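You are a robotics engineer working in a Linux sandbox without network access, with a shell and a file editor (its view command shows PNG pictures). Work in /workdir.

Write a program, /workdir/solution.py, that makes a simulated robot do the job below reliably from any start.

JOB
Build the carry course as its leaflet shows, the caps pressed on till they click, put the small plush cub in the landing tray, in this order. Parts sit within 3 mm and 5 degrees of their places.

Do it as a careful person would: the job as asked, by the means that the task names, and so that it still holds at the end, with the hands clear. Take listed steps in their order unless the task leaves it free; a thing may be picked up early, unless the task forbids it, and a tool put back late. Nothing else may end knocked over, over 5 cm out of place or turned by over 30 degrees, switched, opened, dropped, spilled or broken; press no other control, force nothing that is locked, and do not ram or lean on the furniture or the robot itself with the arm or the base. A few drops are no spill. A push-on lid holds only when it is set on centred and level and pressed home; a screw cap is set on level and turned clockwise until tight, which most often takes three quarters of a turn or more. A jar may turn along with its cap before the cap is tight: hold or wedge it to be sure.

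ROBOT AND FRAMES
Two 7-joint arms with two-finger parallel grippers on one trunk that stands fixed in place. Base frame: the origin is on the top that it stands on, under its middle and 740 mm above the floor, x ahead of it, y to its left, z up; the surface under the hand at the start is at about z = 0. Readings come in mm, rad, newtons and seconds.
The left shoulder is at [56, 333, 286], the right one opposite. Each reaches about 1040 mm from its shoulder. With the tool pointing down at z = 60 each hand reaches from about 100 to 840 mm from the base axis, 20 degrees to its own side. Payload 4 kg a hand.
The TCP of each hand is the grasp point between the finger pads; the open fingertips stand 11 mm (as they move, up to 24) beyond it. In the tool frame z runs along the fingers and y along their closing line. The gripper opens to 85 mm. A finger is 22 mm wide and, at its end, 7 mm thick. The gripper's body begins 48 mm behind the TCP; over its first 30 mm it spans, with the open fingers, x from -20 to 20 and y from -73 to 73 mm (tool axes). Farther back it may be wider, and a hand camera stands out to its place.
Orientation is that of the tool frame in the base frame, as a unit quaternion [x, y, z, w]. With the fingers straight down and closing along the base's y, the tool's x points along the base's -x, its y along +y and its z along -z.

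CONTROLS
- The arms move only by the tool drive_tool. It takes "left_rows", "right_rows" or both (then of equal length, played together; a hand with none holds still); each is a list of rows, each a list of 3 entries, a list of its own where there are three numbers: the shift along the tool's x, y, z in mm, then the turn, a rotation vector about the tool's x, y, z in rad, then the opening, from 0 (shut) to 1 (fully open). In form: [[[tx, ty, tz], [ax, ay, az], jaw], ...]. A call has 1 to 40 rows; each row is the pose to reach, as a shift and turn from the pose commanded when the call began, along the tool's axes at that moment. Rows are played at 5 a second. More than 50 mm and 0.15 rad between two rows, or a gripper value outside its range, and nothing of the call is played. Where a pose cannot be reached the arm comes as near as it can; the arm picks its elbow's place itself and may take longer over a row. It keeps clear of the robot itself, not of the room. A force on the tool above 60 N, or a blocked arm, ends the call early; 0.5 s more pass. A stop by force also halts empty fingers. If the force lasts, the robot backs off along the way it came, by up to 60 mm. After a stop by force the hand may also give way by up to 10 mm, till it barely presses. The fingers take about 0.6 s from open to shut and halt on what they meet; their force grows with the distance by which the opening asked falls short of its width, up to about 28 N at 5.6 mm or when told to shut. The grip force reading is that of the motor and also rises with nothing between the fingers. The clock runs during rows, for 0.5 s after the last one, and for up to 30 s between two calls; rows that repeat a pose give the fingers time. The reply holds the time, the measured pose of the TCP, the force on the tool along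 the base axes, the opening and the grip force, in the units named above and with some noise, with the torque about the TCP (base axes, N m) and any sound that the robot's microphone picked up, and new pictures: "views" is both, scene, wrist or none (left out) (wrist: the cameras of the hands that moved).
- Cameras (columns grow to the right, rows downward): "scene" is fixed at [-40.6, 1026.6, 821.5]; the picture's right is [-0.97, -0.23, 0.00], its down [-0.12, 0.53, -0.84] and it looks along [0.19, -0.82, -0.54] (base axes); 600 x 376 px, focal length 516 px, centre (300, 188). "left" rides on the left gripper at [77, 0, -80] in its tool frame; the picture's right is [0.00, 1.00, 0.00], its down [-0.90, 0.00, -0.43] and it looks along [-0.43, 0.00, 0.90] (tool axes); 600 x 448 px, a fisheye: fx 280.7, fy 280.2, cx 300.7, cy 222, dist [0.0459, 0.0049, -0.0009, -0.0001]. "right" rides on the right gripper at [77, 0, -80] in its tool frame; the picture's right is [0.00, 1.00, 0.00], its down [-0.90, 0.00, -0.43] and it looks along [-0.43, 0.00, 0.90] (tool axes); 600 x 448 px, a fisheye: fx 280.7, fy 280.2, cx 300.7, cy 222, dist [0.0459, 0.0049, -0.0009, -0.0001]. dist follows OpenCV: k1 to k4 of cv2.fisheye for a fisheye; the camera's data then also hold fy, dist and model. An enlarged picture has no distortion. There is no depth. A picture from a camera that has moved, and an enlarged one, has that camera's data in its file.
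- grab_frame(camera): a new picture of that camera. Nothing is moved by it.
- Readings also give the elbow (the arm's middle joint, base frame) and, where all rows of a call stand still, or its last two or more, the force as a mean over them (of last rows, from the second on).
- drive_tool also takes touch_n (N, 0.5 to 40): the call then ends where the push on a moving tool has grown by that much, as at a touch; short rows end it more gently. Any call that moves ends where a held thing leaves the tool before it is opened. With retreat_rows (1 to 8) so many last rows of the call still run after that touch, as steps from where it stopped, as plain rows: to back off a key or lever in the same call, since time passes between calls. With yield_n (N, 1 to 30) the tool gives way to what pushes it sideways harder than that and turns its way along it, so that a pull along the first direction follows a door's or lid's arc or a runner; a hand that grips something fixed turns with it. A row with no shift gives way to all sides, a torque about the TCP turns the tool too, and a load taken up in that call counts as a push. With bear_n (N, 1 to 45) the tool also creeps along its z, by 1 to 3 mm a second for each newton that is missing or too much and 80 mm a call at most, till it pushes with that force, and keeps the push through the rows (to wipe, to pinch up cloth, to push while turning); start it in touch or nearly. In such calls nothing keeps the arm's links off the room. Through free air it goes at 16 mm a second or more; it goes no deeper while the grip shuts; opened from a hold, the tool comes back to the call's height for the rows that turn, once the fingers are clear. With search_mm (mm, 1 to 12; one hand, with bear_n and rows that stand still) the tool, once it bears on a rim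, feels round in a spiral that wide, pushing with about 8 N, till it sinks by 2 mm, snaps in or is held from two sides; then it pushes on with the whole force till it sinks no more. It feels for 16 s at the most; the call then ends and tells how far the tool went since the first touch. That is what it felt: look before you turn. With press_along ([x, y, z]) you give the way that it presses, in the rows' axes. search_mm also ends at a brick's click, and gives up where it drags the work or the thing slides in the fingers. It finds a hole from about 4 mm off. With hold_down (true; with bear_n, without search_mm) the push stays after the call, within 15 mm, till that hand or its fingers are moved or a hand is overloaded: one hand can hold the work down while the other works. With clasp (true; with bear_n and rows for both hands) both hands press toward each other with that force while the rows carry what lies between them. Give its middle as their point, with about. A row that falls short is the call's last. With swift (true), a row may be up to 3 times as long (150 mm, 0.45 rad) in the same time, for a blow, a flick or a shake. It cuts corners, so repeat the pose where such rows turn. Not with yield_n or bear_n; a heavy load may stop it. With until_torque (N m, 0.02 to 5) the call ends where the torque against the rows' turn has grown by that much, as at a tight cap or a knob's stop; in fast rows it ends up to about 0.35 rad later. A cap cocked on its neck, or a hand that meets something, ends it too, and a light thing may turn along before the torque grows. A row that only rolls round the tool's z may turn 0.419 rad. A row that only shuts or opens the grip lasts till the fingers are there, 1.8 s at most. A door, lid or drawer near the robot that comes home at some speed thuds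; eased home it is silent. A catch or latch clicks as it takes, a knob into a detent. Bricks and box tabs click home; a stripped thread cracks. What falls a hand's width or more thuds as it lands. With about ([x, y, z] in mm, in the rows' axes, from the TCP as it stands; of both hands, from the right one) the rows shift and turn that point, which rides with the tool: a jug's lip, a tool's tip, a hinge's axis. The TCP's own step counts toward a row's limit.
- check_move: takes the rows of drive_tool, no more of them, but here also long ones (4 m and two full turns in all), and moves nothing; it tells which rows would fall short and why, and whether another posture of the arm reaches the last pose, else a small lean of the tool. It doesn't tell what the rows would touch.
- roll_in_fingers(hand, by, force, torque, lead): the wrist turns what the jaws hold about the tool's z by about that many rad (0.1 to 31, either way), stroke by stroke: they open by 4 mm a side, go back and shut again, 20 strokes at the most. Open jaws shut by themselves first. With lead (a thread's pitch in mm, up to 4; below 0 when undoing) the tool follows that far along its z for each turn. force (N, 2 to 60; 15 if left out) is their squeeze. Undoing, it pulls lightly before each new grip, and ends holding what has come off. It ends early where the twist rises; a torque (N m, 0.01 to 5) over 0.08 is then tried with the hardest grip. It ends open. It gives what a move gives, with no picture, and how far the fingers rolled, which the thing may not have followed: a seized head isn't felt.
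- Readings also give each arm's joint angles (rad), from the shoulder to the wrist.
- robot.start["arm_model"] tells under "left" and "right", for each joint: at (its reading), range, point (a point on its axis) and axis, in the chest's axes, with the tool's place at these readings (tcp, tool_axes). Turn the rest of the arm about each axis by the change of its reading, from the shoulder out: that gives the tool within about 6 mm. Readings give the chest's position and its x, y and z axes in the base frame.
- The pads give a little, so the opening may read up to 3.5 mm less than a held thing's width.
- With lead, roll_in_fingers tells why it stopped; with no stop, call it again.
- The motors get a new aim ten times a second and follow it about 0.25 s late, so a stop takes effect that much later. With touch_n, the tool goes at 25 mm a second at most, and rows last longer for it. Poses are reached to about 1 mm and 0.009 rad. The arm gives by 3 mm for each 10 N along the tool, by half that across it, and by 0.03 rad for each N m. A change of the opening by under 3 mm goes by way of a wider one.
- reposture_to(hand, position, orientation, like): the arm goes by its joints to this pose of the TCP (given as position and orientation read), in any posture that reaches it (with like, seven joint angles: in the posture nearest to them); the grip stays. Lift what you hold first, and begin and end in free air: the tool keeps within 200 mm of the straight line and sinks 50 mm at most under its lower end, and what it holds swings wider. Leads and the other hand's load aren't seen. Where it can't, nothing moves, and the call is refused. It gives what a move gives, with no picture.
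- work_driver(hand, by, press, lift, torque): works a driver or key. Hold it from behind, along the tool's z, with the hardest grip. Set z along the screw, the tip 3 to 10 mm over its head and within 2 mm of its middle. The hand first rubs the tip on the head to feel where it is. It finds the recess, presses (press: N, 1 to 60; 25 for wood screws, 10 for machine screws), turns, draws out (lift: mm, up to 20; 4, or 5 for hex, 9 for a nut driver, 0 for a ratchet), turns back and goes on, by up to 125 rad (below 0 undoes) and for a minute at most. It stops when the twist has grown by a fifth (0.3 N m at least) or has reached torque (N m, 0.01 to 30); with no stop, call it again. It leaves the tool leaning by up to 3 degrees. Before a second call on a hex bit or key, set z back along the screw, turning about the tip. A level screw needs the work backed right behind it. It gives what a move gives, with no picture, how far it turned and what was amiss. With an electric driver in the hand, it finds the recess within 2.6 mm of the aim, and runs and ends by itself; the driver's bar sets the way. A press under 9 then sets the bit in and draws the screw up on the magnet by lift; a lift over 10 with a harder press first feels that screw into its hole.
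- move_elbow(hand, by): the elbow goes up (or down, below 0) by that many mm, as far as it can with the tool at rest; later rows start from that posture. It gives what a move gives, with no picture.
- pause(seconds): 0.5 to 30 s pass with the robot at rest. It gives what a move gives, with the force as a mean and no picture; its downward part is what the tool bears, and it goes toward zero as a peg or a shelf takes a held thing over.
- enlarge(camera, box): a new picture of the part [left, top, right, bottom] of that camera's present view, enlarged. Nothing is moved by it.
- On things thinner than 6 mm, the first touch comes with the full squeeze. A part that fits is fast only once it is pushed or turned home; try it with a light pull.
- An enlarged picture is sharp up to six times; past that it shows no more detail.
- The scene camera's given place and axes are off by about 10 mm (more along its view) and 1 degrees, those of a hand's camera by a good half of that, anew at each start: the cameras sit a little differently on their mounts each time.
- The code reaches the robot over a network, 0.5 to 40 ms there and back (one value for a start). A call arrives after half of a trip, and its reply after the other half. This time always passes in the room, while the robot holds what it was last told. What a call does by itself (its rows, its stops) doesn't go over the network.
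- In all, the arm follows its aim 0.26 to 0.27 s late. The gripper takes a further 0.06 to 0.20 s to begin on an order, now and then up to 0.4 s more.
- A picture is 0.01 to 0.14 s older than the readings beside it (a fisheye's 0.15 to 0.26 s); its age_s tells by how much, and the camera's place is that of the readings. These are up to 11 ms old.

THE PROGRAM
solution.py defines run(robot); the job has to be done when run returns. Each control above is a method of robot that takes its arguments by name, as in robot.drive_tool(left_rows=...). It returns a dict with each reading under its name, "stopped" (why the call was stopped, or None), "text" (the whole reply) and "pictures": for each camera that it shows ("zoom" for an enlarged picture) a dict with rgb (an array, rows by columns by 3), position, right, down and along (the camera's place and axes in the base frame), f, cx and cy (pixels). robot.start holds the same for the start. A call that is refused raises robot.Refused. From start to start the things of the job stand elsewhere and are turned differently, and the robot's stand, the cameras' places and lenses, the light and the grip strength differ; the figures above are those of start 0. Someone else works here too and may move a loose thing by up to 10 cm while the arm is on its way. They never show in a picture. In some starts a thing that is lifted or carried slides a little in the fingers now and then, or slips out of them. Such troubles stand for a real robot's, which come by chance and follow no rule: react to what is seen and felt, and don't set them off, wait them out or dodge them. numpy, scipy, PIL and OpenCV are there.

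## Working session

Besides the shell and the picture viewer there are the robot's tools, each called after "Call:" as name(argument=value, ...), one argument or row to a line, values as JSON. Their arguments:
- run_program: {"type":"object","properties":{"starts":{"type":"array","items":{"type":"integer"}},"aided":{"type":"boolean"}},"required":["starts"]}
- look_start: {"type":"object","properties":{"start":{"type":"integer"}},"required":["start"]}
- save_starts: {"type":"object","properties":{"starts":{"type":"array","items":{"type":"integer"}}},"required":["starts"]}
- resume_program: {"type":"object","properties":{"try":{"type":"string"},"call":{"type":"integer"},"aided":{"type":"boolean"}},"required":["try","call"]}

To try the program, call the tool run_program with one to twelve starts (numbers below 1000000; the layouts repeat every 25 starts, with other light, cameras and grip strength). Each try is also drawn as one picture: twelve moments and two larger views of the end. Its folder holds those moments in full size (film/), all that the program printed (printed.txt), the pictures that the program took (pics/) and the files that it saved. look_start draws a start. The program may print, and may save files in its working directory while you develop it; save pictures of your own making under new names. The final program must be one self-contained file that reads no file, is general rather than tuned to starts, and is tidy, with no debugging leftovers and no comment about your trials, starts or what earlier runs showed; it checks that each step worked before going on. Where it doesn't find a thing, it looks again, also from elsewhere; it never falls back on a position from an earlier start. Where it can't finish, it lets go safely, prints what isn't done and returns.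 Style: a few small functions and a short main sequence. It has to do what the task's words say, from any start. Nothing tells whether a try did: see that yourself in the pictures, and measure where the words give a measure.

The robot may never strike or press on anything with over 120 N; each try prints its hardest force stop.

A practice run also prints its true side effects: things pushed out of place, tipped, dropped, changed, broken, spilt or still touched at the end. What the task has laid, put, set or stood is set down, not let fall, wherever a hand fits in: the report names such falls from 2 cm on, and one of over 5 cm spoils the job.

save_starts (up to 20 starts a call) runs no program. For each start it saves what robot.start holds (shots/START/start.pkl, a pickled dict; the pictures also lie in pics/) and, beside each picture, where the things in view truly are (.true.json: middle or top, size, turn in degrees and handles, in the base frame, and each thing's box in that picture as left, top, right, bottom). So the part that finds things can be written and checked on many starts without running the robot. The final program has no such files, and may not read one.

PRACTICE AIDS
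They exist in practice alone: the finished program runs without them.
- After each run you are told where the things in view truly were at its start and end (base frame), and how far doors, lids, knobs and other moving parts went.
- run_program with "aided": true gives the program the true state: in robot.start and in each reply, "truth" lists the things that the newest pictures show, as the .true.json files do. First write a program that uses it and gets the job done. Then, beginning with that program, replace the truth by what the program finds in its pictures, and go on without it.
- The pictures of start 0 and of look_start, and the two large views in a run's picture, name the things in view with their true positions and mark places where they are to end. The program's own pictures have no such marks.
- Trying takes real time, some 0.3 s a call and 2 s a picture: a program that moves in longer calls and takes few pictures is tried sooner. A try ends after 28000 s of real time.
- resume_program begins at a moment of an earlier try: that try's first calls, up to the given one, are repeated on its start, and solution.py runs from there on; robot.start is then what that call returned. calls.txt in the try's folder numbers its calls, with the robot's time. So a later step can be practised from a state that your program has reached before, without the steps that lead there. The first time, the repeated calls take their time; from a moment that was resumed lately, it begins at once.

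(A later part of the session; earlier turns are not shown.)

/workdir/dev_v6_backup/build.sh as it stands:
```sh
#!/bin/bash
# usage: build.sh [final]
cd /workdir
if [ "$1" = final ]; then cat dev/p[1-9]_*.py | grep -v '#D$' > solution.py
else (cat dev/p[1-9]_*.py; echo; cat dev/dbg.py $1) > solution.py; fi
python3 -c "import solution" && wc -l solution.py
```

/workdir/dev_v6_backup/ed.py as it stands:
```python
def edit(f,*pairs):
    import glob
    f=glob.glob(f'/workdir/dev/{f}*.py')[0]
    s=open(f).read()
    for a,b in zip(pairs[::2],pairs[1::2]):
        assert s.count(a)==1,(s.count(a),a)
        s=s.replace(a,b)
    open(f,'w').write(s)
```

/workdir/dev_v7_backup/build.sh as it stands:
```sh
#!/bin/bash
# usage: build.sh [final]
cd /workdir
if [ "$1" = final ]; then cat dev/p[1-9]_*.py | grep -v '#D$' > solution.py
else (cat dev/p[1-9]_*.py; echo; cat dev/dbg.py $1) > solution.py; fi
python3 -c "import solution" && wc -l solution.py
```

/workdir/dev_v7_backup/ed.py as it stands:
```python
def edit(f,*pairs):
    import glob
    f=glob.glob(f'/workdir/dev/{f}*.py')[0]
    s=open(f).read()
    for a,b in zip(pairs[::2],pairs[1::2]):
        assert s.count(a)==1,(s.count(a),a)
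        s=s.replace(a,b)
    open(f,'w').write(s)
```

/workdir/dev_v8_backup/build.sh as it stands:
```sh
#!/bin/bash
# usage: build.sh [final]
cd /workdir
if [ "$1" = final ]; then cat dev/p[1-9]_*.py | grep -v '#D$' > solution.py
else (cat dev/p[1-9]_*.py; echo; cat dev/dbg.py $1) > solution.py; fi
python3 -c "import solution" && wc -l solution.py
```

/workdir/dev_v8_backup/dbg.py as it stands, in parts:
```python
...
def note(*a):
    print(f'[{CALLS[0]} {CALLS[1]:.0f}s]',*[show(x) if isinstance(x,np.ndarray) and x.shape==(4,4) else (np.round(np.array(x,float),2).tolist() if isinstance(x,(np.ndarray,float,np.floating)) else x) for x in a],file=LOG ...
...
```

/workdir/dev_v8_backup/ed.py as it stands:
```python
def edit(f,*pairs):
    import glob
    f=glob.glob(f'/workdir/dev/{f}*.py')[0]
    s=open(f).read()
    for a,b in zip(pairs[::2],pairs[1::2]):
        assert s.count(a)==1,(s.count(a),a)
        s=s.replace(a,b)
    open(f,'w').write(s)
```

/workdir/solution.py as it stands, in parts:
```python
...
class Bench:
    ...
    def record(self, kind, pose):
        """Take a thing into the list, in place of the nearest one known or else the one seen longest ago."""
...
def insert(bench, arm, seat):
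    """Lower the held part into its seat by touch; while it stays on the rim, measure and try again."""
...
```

```bash
cd /workdir && sed -n 901,1346p solution.py
```

```text
        return seen

    def survey(self, lookout, kinds):
        """Look at the table from a high place, and note where the things of those kinds are."""
        arm = self.go_to(*lookout)
        view = arm.look()
        view.balance()
        for kind in kinds:
            self.notice(view, kind)
        return arm, view

    def search(self, arm, view, kind, hints):
        """Look closely at each place where a thing of that kind may be, and give the first that is there."""
        if kind is CUB:
            return next((self.record(CUB, cub_pose(arm, view, spot)) for spot in self.spots(view, CUB)), None)
        if not kind.holds:
            return next(iter(self.notice(view, kind)), None)
        hinted = [([hint], FAIRLY_SURE) for hint in hints]
        known = [([thing.pose], FAIRLY_SURE) for thing in self.waiting(kind)[::-1]]
        spots = (([spot @ rest for rest in kind.rests], kind.sure) for spot in self.spots(view, kind))
        trusted = kind is not CAP and self.all_known(kind)
        for guesses, sure in chain(hinted, *((known, spots) if trusted else (spots, known))):
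            pose = locate(arm, kind, guesses, sure)
            if pose is not None and all(apart(pose, thing.pose) > 9 for thing in self.things if thing.seated):
                return self.record(kind, pose)
        return None

    def find(self, kind, side="left", hints=()):
        """Look from one high place after another till a thing of that kind is found."""
        first = min(LOOKOUTS, key=lambda lookout: norm(hints[0][:2, 3] - lookout[1:3])) if hints else USUAL[side]
        for self.strictness, lookout in product((1, 0.7), sorted(LOOKOUTS, key=lambda lookout: lookout is not first)):
            thing = self.search(*self.survey(lookout, LYING_ABOUT if kind.holds else ()), kind, hints)
            if thing:
                return thing
        raise Trouble(f"the {kind.name} was not found")


def calibrate(bench, arm):
    """Learn how the hand camera sits, and just where the board is, from four views of it."""
    bench.find(LEAFLET, arm.side)
    board = bench.find(BOARD, arm.side)
    bench.call(arm)
    views = [arm.look(BOARD.points(board.pose))]
    for along, height, turn in ((-110, 170, -1.5), (0, 100, 0), (70, 200, 1.5)):
        spot = board.pose @ level(y=along * arm.sign)
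        with suppress(Trouble):     # one of them may be left out
            arm.travel(downward(*spot[:2, 3], height, arm.azimuth(spot) + np.pi + turn * arm.sign), bench.solids())
            views.append(arm.look(apply(spot, block((-90, 90), (-90, 90), (16,)))))
    arm.board = board.pose
    for reach in (20, 8, 4):
        arm.board, share = best_fit(views, BOARD, [arm.board], FLAT + LENS, reach=reach)
    if share < 0.7 or len(views) < 3:
        raise Trouble(f"the {arm.side} camera could not be calibrated on the board")
    board.pose = arm.board


# ---------------------------------------------------------------------------- choosing a grip

TILTS = np.radians([0] + [sense * tilt for tilt in (12, 24, 36, 46, 56, 70, 90) for sense in (-1, 1)])
LEANS = [(0, 0, 0)] + [lean for angle in (0.3, -0.3, 0.65, -0.65) for lean in ((angle, 0, 0), (0, angle, 0))]


def hover(kind, pose):
    """Where the hand waits before a grip and after it."""
    return backed(pose, 85 if kind in (POST, CUB) else 60)


def lifted(pose):
    return backed(raised(pose, 28), 32)


def above_seat(kind, pose):
    return raised(pose, kind.depth + kind.sag + 26)


@cache
def grips(kind):
    """Tool poses on a part, each with its opening and with how much less well it holds."""
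    found = [(grip, opening, 5) for grip in kind.slants for opening in kind.openings]
    for (x, y, yaw), tilt, (rank, tip) in product(kind.holds, TILTS, enumerate(kind.tip_heights)):
        grip = backed(downward(x, y, tip + 10 * np.cos(tilt) + 11 * abs(np.sin(tilt)), yaw, tilt), 14)
        aside = abs(y if kind is TRAY else x) * kind.off_centre
        edge_on = 10 * max(tilt, 0) * (kind is TRAY)        # for the camera
        if room([inv(grip)], kind.balls(level()), [PALM]).min() > 2:
            found += [(grip, opening, 3 * rank + 1.5 * narrow + aside + edge_on)
                      for narrow, opening in enumerate(kind.openings)]
    return found


def awkwardness(arm, kind, pose, opening, solids):
    """How tight a pose is for the hand, the arm's reach and its wrist; infinite if it can't be."""
    waiting, tilt = hover(kind, pose), np.arccos(np.clip(-pose[2, 2], -1, 1))
    if tilt > 0.87:
        return np.inf
    slack, roll = arm.slack([pose, waiting, raised(lifted(pose), 30)]), abs(arm.roll_at(pose))
    if slack < 0 or roll > 2.85:
        return np.inf
    poses = [pose, backed(pose, 15), backed(pose, 35), waiting, lifted(pose), raised(waiting, 70)]
    clear = room(poses, hand_balls(opening, kind.width), solids).min(0)
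    if clear.min() < 0.5:
        return np.inf
    return np.maximum(20 / (clear + 1) - 0.6, 0).sum() + 40 / (slack + 10) + 2 * max(roll - 1.8, 0) + 3 * tilt


def best_end(arm, kind, seats, grip, solids):
    """Of several poses for a held thing, the one that suits the hand best, with its cost."""
    rated = ((awkwardness(arm, kind, pose, kind.release, solids) + 0.3 * abs(arm.roll_at(pose)), seat)
             for seat, pose in zip(seats, seats @ grip) if pose[2, 2] < 0)
    return min(rated, key=lambda pair: pair[0], default=(np.inf, None))


def plans(arm, thing, seats, solids):
    """Ways for an arm to take a thing to one of the seats: (cost, grip, opening, seat), the best first."""
    kind, found = thing.kind, []
    picks = [(cost + 6 * arm.tries_at(thing.pose @ grip) + awkwardness(arm, kind, thing.pose @ grip, opening, solids),
              grip, opening) for grip, opening, cost in grips(kind)]
    for cost, grip, opening in sorted((pick for pick in picks if pick[0] < np.inf), key=lambda pick: pick[0])[:60]:
        extra, end = best_end(arm, kind, seats, grip, solids)
        if extra < np.inf:
            found.append((cost + extra, grip, opening, end))
    return sorted(found, key=lambda plan: plan[0])


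def choose(bench, thing, seats):
    """The best arm, grip, opening and end pose for which the whole way is clear and in reach, if any.

    The seats are given in the board's frame.
    """
    kind, solids = thing.kind, bench.solids(without=thing)
    ends = np.reshape([seat @ level(yaw=yaw) for seat in seats for yaw in kind.alike], (-1, 4, 4))
    offers = {arm: plans(arm, thing, arm.board @ ends, solids) for arm in bench.arms.values()}
    for arm in sorted((arm for arm in offers if offers[arm]),
                      key=lambda arm: offers[arm][0][0] + 2 * (apart(arm.pose, thing.pose) > 600)):
        bench.call(arm)
        for cost, grip, opening, end in offers[arm][:30]:
            pose = thing.pose @ grip
            there = next(arm.routes(arm.aim, hover(kind, pose), arm.roll, hand_balls(opening), bench.solids()), None)
            carry = next(arm.routes(lifted(pose), above_seat(kind, end @ grip), arm.roll_at(pose),
                                    loaded_balls(kind, grip), solids), None)
            if there and carry and arm.can_follow(there + [pose] * 2 + carry + [end @ grip]):
                return arm, grip, opening, end
    return None


def ease(kind, pose, walls):
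    """How much room a thing has there, above all for fingers that come from above."""
    poses = sorted((pose @ grip for grip, _, _ in grips(kind)), key=lambda pose: pose[2, 2])[:120]
    for_fingers = room(poses, hand_balls(kind.openings[0]), walls).min(1).max()
    return min(for_fingers, 15) + 0.4 * min(room([pose], kind.balls(level()), walls).min(), 40)


def shoves(bench, thing):
    """Ways to push or drag a thing into the open with shut fingers: (cost, arm, first pose, last pose, dragged)."""
    kind, solids, balls = thing.kind, bench.solids(without=thing), thing.kind.balls(thing.pose)
    bottom, top = (balls[:, 2] - balls[:, 3]).min(), (balls[:, 2] + balls[:, 3]).max()
    walls = [(pose, half, radius) for pose, half, radius in solids if pose[2, 3] + half[2] + radius > bottom + 5]
    before = ease(kind, thing.pose, walls)
    shares = (0.3, 0.5, 0.73, 1) if top - bottom < 70 else ()       # of its height; by its top it is dragged
    for yaw, stroke in product(turns(15), (15, 30, 50)):
        way = [level(*distance * level(yaw=yaw)[:3, 0]) for distance in np.linspace(0, stroke, 6)]
        free, gain = room(way, balls, walls).min(1), ease(kind, way[-1] @ thing.pose, walls) - before
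        if free.min() < min(free[0], 0) - kind.give or gain < 2:
            continue
        for arm, share, sense, lean in product(bench.arms.values(), shares, (0, np.pi), LEANS):
            line = level(*balls.mean(0)[:2], bottom + share * (top - bottom), yaw)
            along, aside, _ = apply(inv(line), balls[:, :3]).T
            behind = -6 if share == 1 else (along - balls[:, 3])[abs(aside) < 12 + balls[:, 3]].min() - 16
            first = line @ frame((behind, 0, 11 * norm(lean)), lean) @ downward(0, 0, 24, sense)
            last = level(*(stroke + 5) * line[:3, 0]) @ first
            tight = max(awkwardness(arm, kind, pose, 0, solids) for pose in (first, last))
            unsure = 8 * share + 25 * (share == 1 and top - bottom > 20) + 12 * arm.tries_at(first)
            yield tight + unsure + 20 * norm(lean) - gain, arm, first, last, share == 1


# ---------------------------------------------------------------------------- the job

IN_FINGERS = (1, 0.3, 4, 0.02, 0.04, 0.01)      # how far a guess at a held part may be off, in the tool's axes
IN_SEAT = (2, 2, 2, 0.02, 0.02, 0.02)
PERCHES = ((0.55, -0.14), (0.55, 0.14), (1, 0))     # how a part may rest on top of its seat: rise and roll
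NUDGES = [(0, 0)] * 3 + [(radius * np.cos(a), radius * np.sin(a)) for radius in (1.1, 2) for a in turns(72)]
STEPS = ([(POST, seat) for seat in POST_SEATS] + [(BAR, BAR_SEAT)] + [(CAP, seat) for seat in CAP_SEATS]
         + [(TRAY, TRAY_SEAT), (CUB, CUB_SEAT)])


def measure(arm, kind, guesses, slack, pivot=None, sure=LIKELY):
    """A thing's pose from a close look, or None if it does not show where it is thought to be."""
    if kind is CUB:
        return next(matches(arm.look(), CUB, 0.5, guesses[0][2, 3], near=guesses[0]), None)
    pose, share = best_fit([arm.look(kind.points(guesses[0]))], kind, guesses, slack, pivot, reach=8)
    return pose if share > sure else None


def confirm(arm, thing, within):
    """Make sure that a thing still lies where it did, and note its place more exactly."""
    found = measure(arm, thing.kind, [thing.pose], FLAT)
    if found is None or apart(found, thing.pose) > within + 6 * (thing.kind is CUB):
        raise Trouble(f"the {thing.kind.name} is no longer where it was")
    thing.pose = found


def grasp(bench, arm, thing, grip, opening):
    """Go to a thing and close the fingers on it."""
    kind = thing.kind
    arm.tried.append(thing.pose @ grip)
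    arm.set_opening(opening)
    arm.travel(hover(kind, thing.pose @ grip), bench.solids())
    confirm(arm, thing, 6)
    pose = thing.pose @ grip
    arm.settle(backed(hover(kind, pose), -15))
    arm.move(arm.aim @ level(z=apart(arm.pose, pose)), 4, touch_n=4)
    if apart(arm.pose, pose) > 5:
        raise Cramped(f"the fingers met something on their way to the {kind.name}")
    if kind.shapes:
        confirm(arm, thing, 3)
    arm.set_opening(kind.shut)
    arm.held, arm.grip = kind, inv(thing.pose) @ arm.pose
    aside = (inv(grip) @ arm.grip)[1, 3]
    arm.grip = arm.grip @ level(y=-aside)
    bench.things.remove(thing)


def lift(arm):
    clear = raised(arm.aim, 28)
    arm.drive(between(arm.aim, clear, 6) + between(clear, lifted(arm.aim), 12))


def on_spigot(grip):
    return apply(grip, [(-11, 0, 24), (11, 0, 24)])[:, 2].min() > 104


def regauge(arm):
    """Measure how the held part sits in the fingers; it may have slid down or swung."""
    kind, pads = arm.held, arm.pose @ level(z=14)
    swings = (0,) if kind in (CAP, CUB) else (0, -0.1, 0.1, -0.2, 0.2, -0.3, 0.3, -0.4, 0.4)
    guesses = [pads @ frame(turn=(0, swing, 0)) @ level(z=-14) @ inv(arm.grip) @ level(z=-slide)
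               for swing in swings for slide in range(0, kind.sag + 16, 5)]
    if kind is POST:
        guesses = [guess for guess in guesses if on_spigot(inv(guess) @ arm.pose) == (arm.gap < 12)] or guesses
    found = measure(arm, kind, guesses, IN_FINGERS, pads)
    if found is None:
        raise Trouble(f"the {kind.name} does not show in the fingers")
    arm.grip = inv(found) @ arm.pose


def doubt(arm):
    """By how much the height of the held part may be misjudged."""
    return 12 if arm.held is POST and on_spigot(arm.grip) else 6 if arm.held is TRAY else 2.5


def insert(bench, arm, seat):
    """Lower the held part into its seat by touch; while it stays on the rim, measure and try again."""
    kind = arm.held
    for nudge in NUDGES:
        regauge(arm)
        pose = level(*nudge) @ seat @ arm.grip
        if room([pose], hand_balls(kind.width), bench.solids()).min() < -3:
            break
        entry = raised(pose, kind.depth + doubt(arm))
        arm.move(raised(entry, max(arm.aim[2, 3] - entry[2, 3], 0)), 5, touch_n=6)
        arm.settle(entry)
        entered = raised(arm.aim, -5 - doubt(arm))
        arm.drive(between(arm.aim, entered, 1.5) + between(entered, raised(entered, -kind.depth - 12), 4), touch_n=6)
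        if arm.pose[2, 3] < pose[2, 3] + kind.depth - doubt(arm) - 1.5 and press_home(arm, pose[2, 3]):
            return
        arm.move(raised(arm.aim, 8 + max(entry[2, 3] - arm.aim[2, 3], 0)), 8)
    raise Trouble(f"the {kind.name} does not go into its place")


def press_home(arm, height):
    """Push a cap on till it clicks, another part till the hand is down at that height; tells whether it is."""
    def home(within):
        return "snap" in arm.heard if arm.held is CAP else arm.pose[2, 3] < height + within

    if not home(1.5):
        arm.move(raised(arm.aim, height - arm.pose[2, 3] - 10), 2, touch_n=25 if arm.held is CAP else 12)
    return home(doubt(arm))


def in_place(kind, pose, seat):
    """Whether a part sits in its seat, or the cub lies within the tray's walls."""
    if kind is CUB:
        balls = CUB.balls(inv(seat) @ pose)
        return (abs(balls[:, :2]) + balls[:, 3:] < (80, 60)).all()
    return apart(pose @ kind.solids[0][0], seat @ kind.solids[0][0]) < 4


def lay_down(bench, arm, seat):
    """Lower the soft cub till the tray bears it."""
    arm.settle(raised(seat @ arm.grip, CUB.depth + 15))
    arm.move(raised(seat @ arm.grip, -2), 5, touch_n=7)
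    if apart(arm.pose, seat @ arm.grip) > 22:
        raise Trouble("the cub does not go down into the tray")


def place(bench, arm, seat):
    """Carry the held thing to its seat, put it in, let go and see that it sits there."""
    kind = arm.held
    if kind is not CUB and in_place(kind, arm.pose @ inv(arm.grip), seat):      # it has dropped in by itself
        press_home(arm, arm.pose[2, 3] - 2)
    else:
        lift(arm)
        arm.travel(above_seat(kind, seat @ arm.grip), bench.solids())
        (lay_down if kind is CUB else insert)(bench, arm, seat)
    arm.set_opening(kind.release)
    arm.move(hover(kind, arm.aim), 12)
    perched = [seat @ frame((0, 0, kind.depth * rise), (roll, 0, 0)) for rise, roll in PERCHES]
    found = measure(arm, kind, [seat, *perched], IN_SEAT, sure=kind.sure)
    if found is None or not in_place(kind, found, seat):
        raise Trouble(f"the {kind.name} does not sit in its place")
    bench.things.append(Thing(kind, seat, seated=True))


def free_spots(bench, kind, near, rest):
    """Poses in the board's frame in which a thing could rest well away from all else; near and open ones first."""
    board = bench.board()
    places = chain(product((-190, -140, -80, -20, 40), range(-360, 361, 60)), product([150], range(-180, 181, 60)))
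    spots = np.array([level(x, y, 0, yaw) @ rest for (x, y), yaw in product(places, ROUND)])
    clear = room(board @ spots, kind.balls(level()), bench.solids()[1:]).min(1)
    costs = norm((board @ spots - near)[:, :2, 3], axis=1) - 3 * np.minimum(clear, 80)
    return [spots[i] for i in np.argsort(costs) if clear[i] > 35]


def resting_places(bench, arm):
    """Some free spots for the held thing that suit the hand: level ones first, then as the thing hangs."""
    hanging = arm.pose @ inv(arm.grip)
    hanging[:3, 3] = 0
    balls, found = arm.held.balls(hanging), []
    for rest in (level(), raised(hanging, (balls[:, 3] - balls[:, 2]).max())):
        spots = (arm.board @ spot for spot in free_spots(bench, arm.held, arm.pose, rest))
        handy = (spot for spot in spots if best_end(arm, arm.held, [spot], arm.grip, bench.solids()[1:])[0] < 8)
        found += islice(handy, 0, 15, 5)
    return found


def let_go(bench, arm, wanted=()):
    """Set down what the hand still holds, on a wanted spot or another free one, and draw back."""
    with suppress(Trouble):
        if arm.held:
            arm.move(raised(arm.aim, 40), 6)
            regauge(arm)
    for spot in [*wanted, *resting_places(bench, arm)] if arm.held else ():
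        with suppress(Trouble):
            if arm.held:
                arm.travel(raised(spot @ arm.grip, 35 + arm.held.sag), bench.solids())
            break
    with suppress(Trouble):
        if arm.held:
            arm.move(raised(arm.aim, -arm.aim[2, 3]), 3, touch_n=4)
            bench.record(arm.held, arm.pose @ inv(arm.grip))
    with suppress(Trouble):
        arm.set_opening(max(arm.opening, arm.gap + (40 if arm.held is CUB else 14)))
        if arm.pose[2, 3] < HIGH - 100:
            arm.move(backed(arm.aim, 50), 12, touch_n=15)


def next_move(bench, thing, seat):
    """A plan that takes a thing to its seat or, if it has to be turned over first, onto a free spot."""
    kind, side = thing.kind, round(1 - thing.pose[2, 2])
    if side and kind.righted:
        return choose(bench, thing, free_spots(bench, kind, thing.pose, kind.righted[side - 1])[:48])
    return choose(bench, thing, [seat])


def detour(bench, thing, seat):
    """A plan that lays a thing on a free spot from which its next move can be made."""
    kind, solids = thing.kind, bench.solids(without=thing)
    if not any(plans(arm, thing, [thing.pose], solids) for arm in bench.arms.values()):
        return None
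    rest = min(kind.rests, key=lambda rest: abs(rest[2, 2] - thing.pose[2, 2]))
    useful = (spot for spot in free_spots(bench, kind, thing.pose, rest)[:80]
              if next_move(bench, Thing(kind, bench.board() @ spot), seat))
    return next(filter(None, (choose(bench, thing, [spot]) for spot in islice(useful, 30))), None)


def shove(bench, thing):
    """Push or drag a thing slowly out of a corner in which the fingers cannot get round it."""
    ways = [way for way in shoves(bench, thing) if way[0] < np.inf]
    if not ways:
        bench.things.remove(thing)
        raise Trouble(f"no hand can get at the {thing.kind.name}")
    _, arm, first, last, dragged = min(ways, key=lambda way: way[0])
    bench.call(arm)
    arm.tried.append(first)
    arm.set_opening(0)
    arm.travel(backed(first, 60), bench.solids())
    if thing.kind.shapes:
        confirm(arm, thing, 6)
    arm.settle(backed(first, 25))
    arm.move(backed(arm.aim, -25 - 6 * dragged), 3, touch_n=4)
    bench.things.remove(thing)
    last, left = arm.aim @ inv(first) @ last, np.inf
    if dragged:
        arm.move(last, 3, bear_n=5)
    else:
        while arm.move(last, 2, touch_n=35) and apart(arm.pose, last) < left - 0.5:     # while it gives way
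            left = apart(arm.pose, last)
    arm.move(backed(arm.aim, 60), 10)


def install(bench, kind, seat):
    """Get one thing into its seat, beginning anew when something goes wrong."""
    hints, cramped = [], False
    for attempt in range(24):
        thing = bench.find(kind, "right" if kind is TRAY else "left", hints)
        try:
            plan = None if cramped else next_move(bench, thing, seat) or detour(bench, thing, seat)
            hints, cramped = [], False
            if kind is CUB and in_place(kind, thing.pose, bench.board() @ seat) and (attempt > 3 or not plan):
                return None
            if not plan:
                shove(bench, thing)
                continue
            arm, grip, opening, end = plan
            grasp(bench, arm, thing, grip, opening)
            if apart(end, arm.board @ seat) < 1:
                hints = [end, thing.pose]
                return place(bench, arm, end)
            lift(arm)
            let_go(bench, arm, [end])
        except Trouble as trouble:
            print(f"{trouble}; trying again")
            cramped = isinstance(trouble, Cramped)
            for arm in bench.arms.values():
                let_go(bench, arm)
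    raise Trouble(f"the {kind.name} could not be put in its place")


def run(robot):
    bench, done = Bench(robot), 0
    try:
        for arm in bench.arms.values():
            calibrate(bench, arm)
            bench.survey(USUAL[arm.side], LYING_ABOUT)
        holder = bench.find(HOLDER)
        bench.things += [Thing(POST, holder.pose @ hole) for hole in HOLDER_HOLES]
        for kind, seat in STEPS:
            install(bench, kind, seat)
            done += 1
        print("The course is built and the cub lies in the tray.")
    except (Trouble, robot.Refused) as trouble:
        print(f"Stopped: {trouble}. Not done:", ", ".join(kind.name for kind, _ in STEPS[done:]))
    for arm in bench.arms.values():
        with suppress(Trouble, robot.Refused):
            if arm.held:
                let_go(bench, arm)
            bench.park(arm)
```

```bash
cd /workdir && grep -n -A3 "as refusal" dev/p[1-9]_*.py; grep -n -A4 "seen = \[self.record" dev/p[1-9]_*.py; grep -n "#D$" dev/p[1-9]_*.py | cut -c1-170
```

```text
dev/p4_arm.py:43:        except self.robot.Refused as refusal:
dev/p4_arm.py-44-            note("check refused", refusal)  #D
dev/p4_arm.py-45-            return False
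dev/p4_arm.py-46-        if "fall short" in text: note("check", text)  #D
dev/p5_scene.py:127:        seen = [self.record(kind, pose) for pose, _ in islice((f for f in fits if f[1] > kind.sure), missing)]
dev/p5_scene.py-128-        for thing in seen: note("sight", kind.name, thing.pose)  #D
dev/p5_scene.py-129-        return seen
dev/p5_scene.py-130-
dev/p5_scene.py-131-    def survey(self, lookout, kinds):
dev/p4_arm.py:44:            note("check refused", refusal)  #D
dev/p4_arm.py:46:        if "fall short" in text: note("check", text)  #D
dev/p5_scene.py:42:    note("cub heights", spot, np.array(scores), poses[np.argmax(scores)])  #D
dev/p5_scene.py:51:    note("  first", kind.name, guesses[0], first, share)  #D
dev/p5_scene.py:57:    note("located", kind.name, propped, share, resting, resting_share)  #D
dev/p5_scene.py:128:        for thing in seen: note("sight", kind.name, thing.pose)  #D
dev/p5_scene.py:180:    note("calibrated", arm.side, arm.board, share, (arm.camera.error * [1, 1, 1, 1e3, 1e3, 1e3, 1e3]), arm.camera.gain)  #D
dev/p5_scene.py:261:    note("offers", [(a.side, len(o), round(float(o[0][0]), 1) if o else None) for a, o in offers.items()])  #D
dev/p5_scene.py:271:                note("chosen", arm.side, cost, pose, end @ grip, opening)  #D
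dev/p5_scene.py:273:            note("   no", cost, pose, bool(there), bool(carry))  #D
dev/p6_job.py:16:    note("measure", kind.name, guesses[0], "->", pose, share)  #D
dev/p6_job.py:46:    note("gripped", arm.pose, arm.gap, arm.squeeze, aside)  #D
dev/p6_job.py:89:        note("entry", pose, arm.pose)  #D
dev/p6_job.py:137:    note("seated", found)  #D
dev/p6_job.py:175:                note("over spot", spot, arm.pose)  #D
dev/p6_job.py:213:    note("shove", _, first, last, dragged)  #D
dev/p6_job.py:261:    robot = Spy(robot)  #D
```

```bash
cd /workdir && python3 - <<'E'
import sys
sys.path.insert(0,'dev')
from ed import edit
edit('p4_','''        except self.robot.Refused as refusal:
            note("check refused", refusal)  #D
''','''        except self.robot.Refused:
''')
edit('p5_','''        seen = [self.record(kind, pose) for pose, _ in islice((f for f in fits if f[1] > kind.sure), missing)]
        for thing in seen: note("sight", kind.name, thing.pose)  #D
        return seen
''','''        return [self.record(kind, pose) for pose, _ in islice((f for f in fits if f[1] > kind.sure), missing)]
''')
E
dev/build.sh final && awk 'length>120' solution.py; python3 -m pyflakes solution.py 2>&1 | head; md5sum solution.py; cp solution.py dev/final_v9.py
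```

```text
1345 solution.py
python3.13: No module named pyflakes
4b594069138f03bb801e400ceb3fd8ca  solution.py
```

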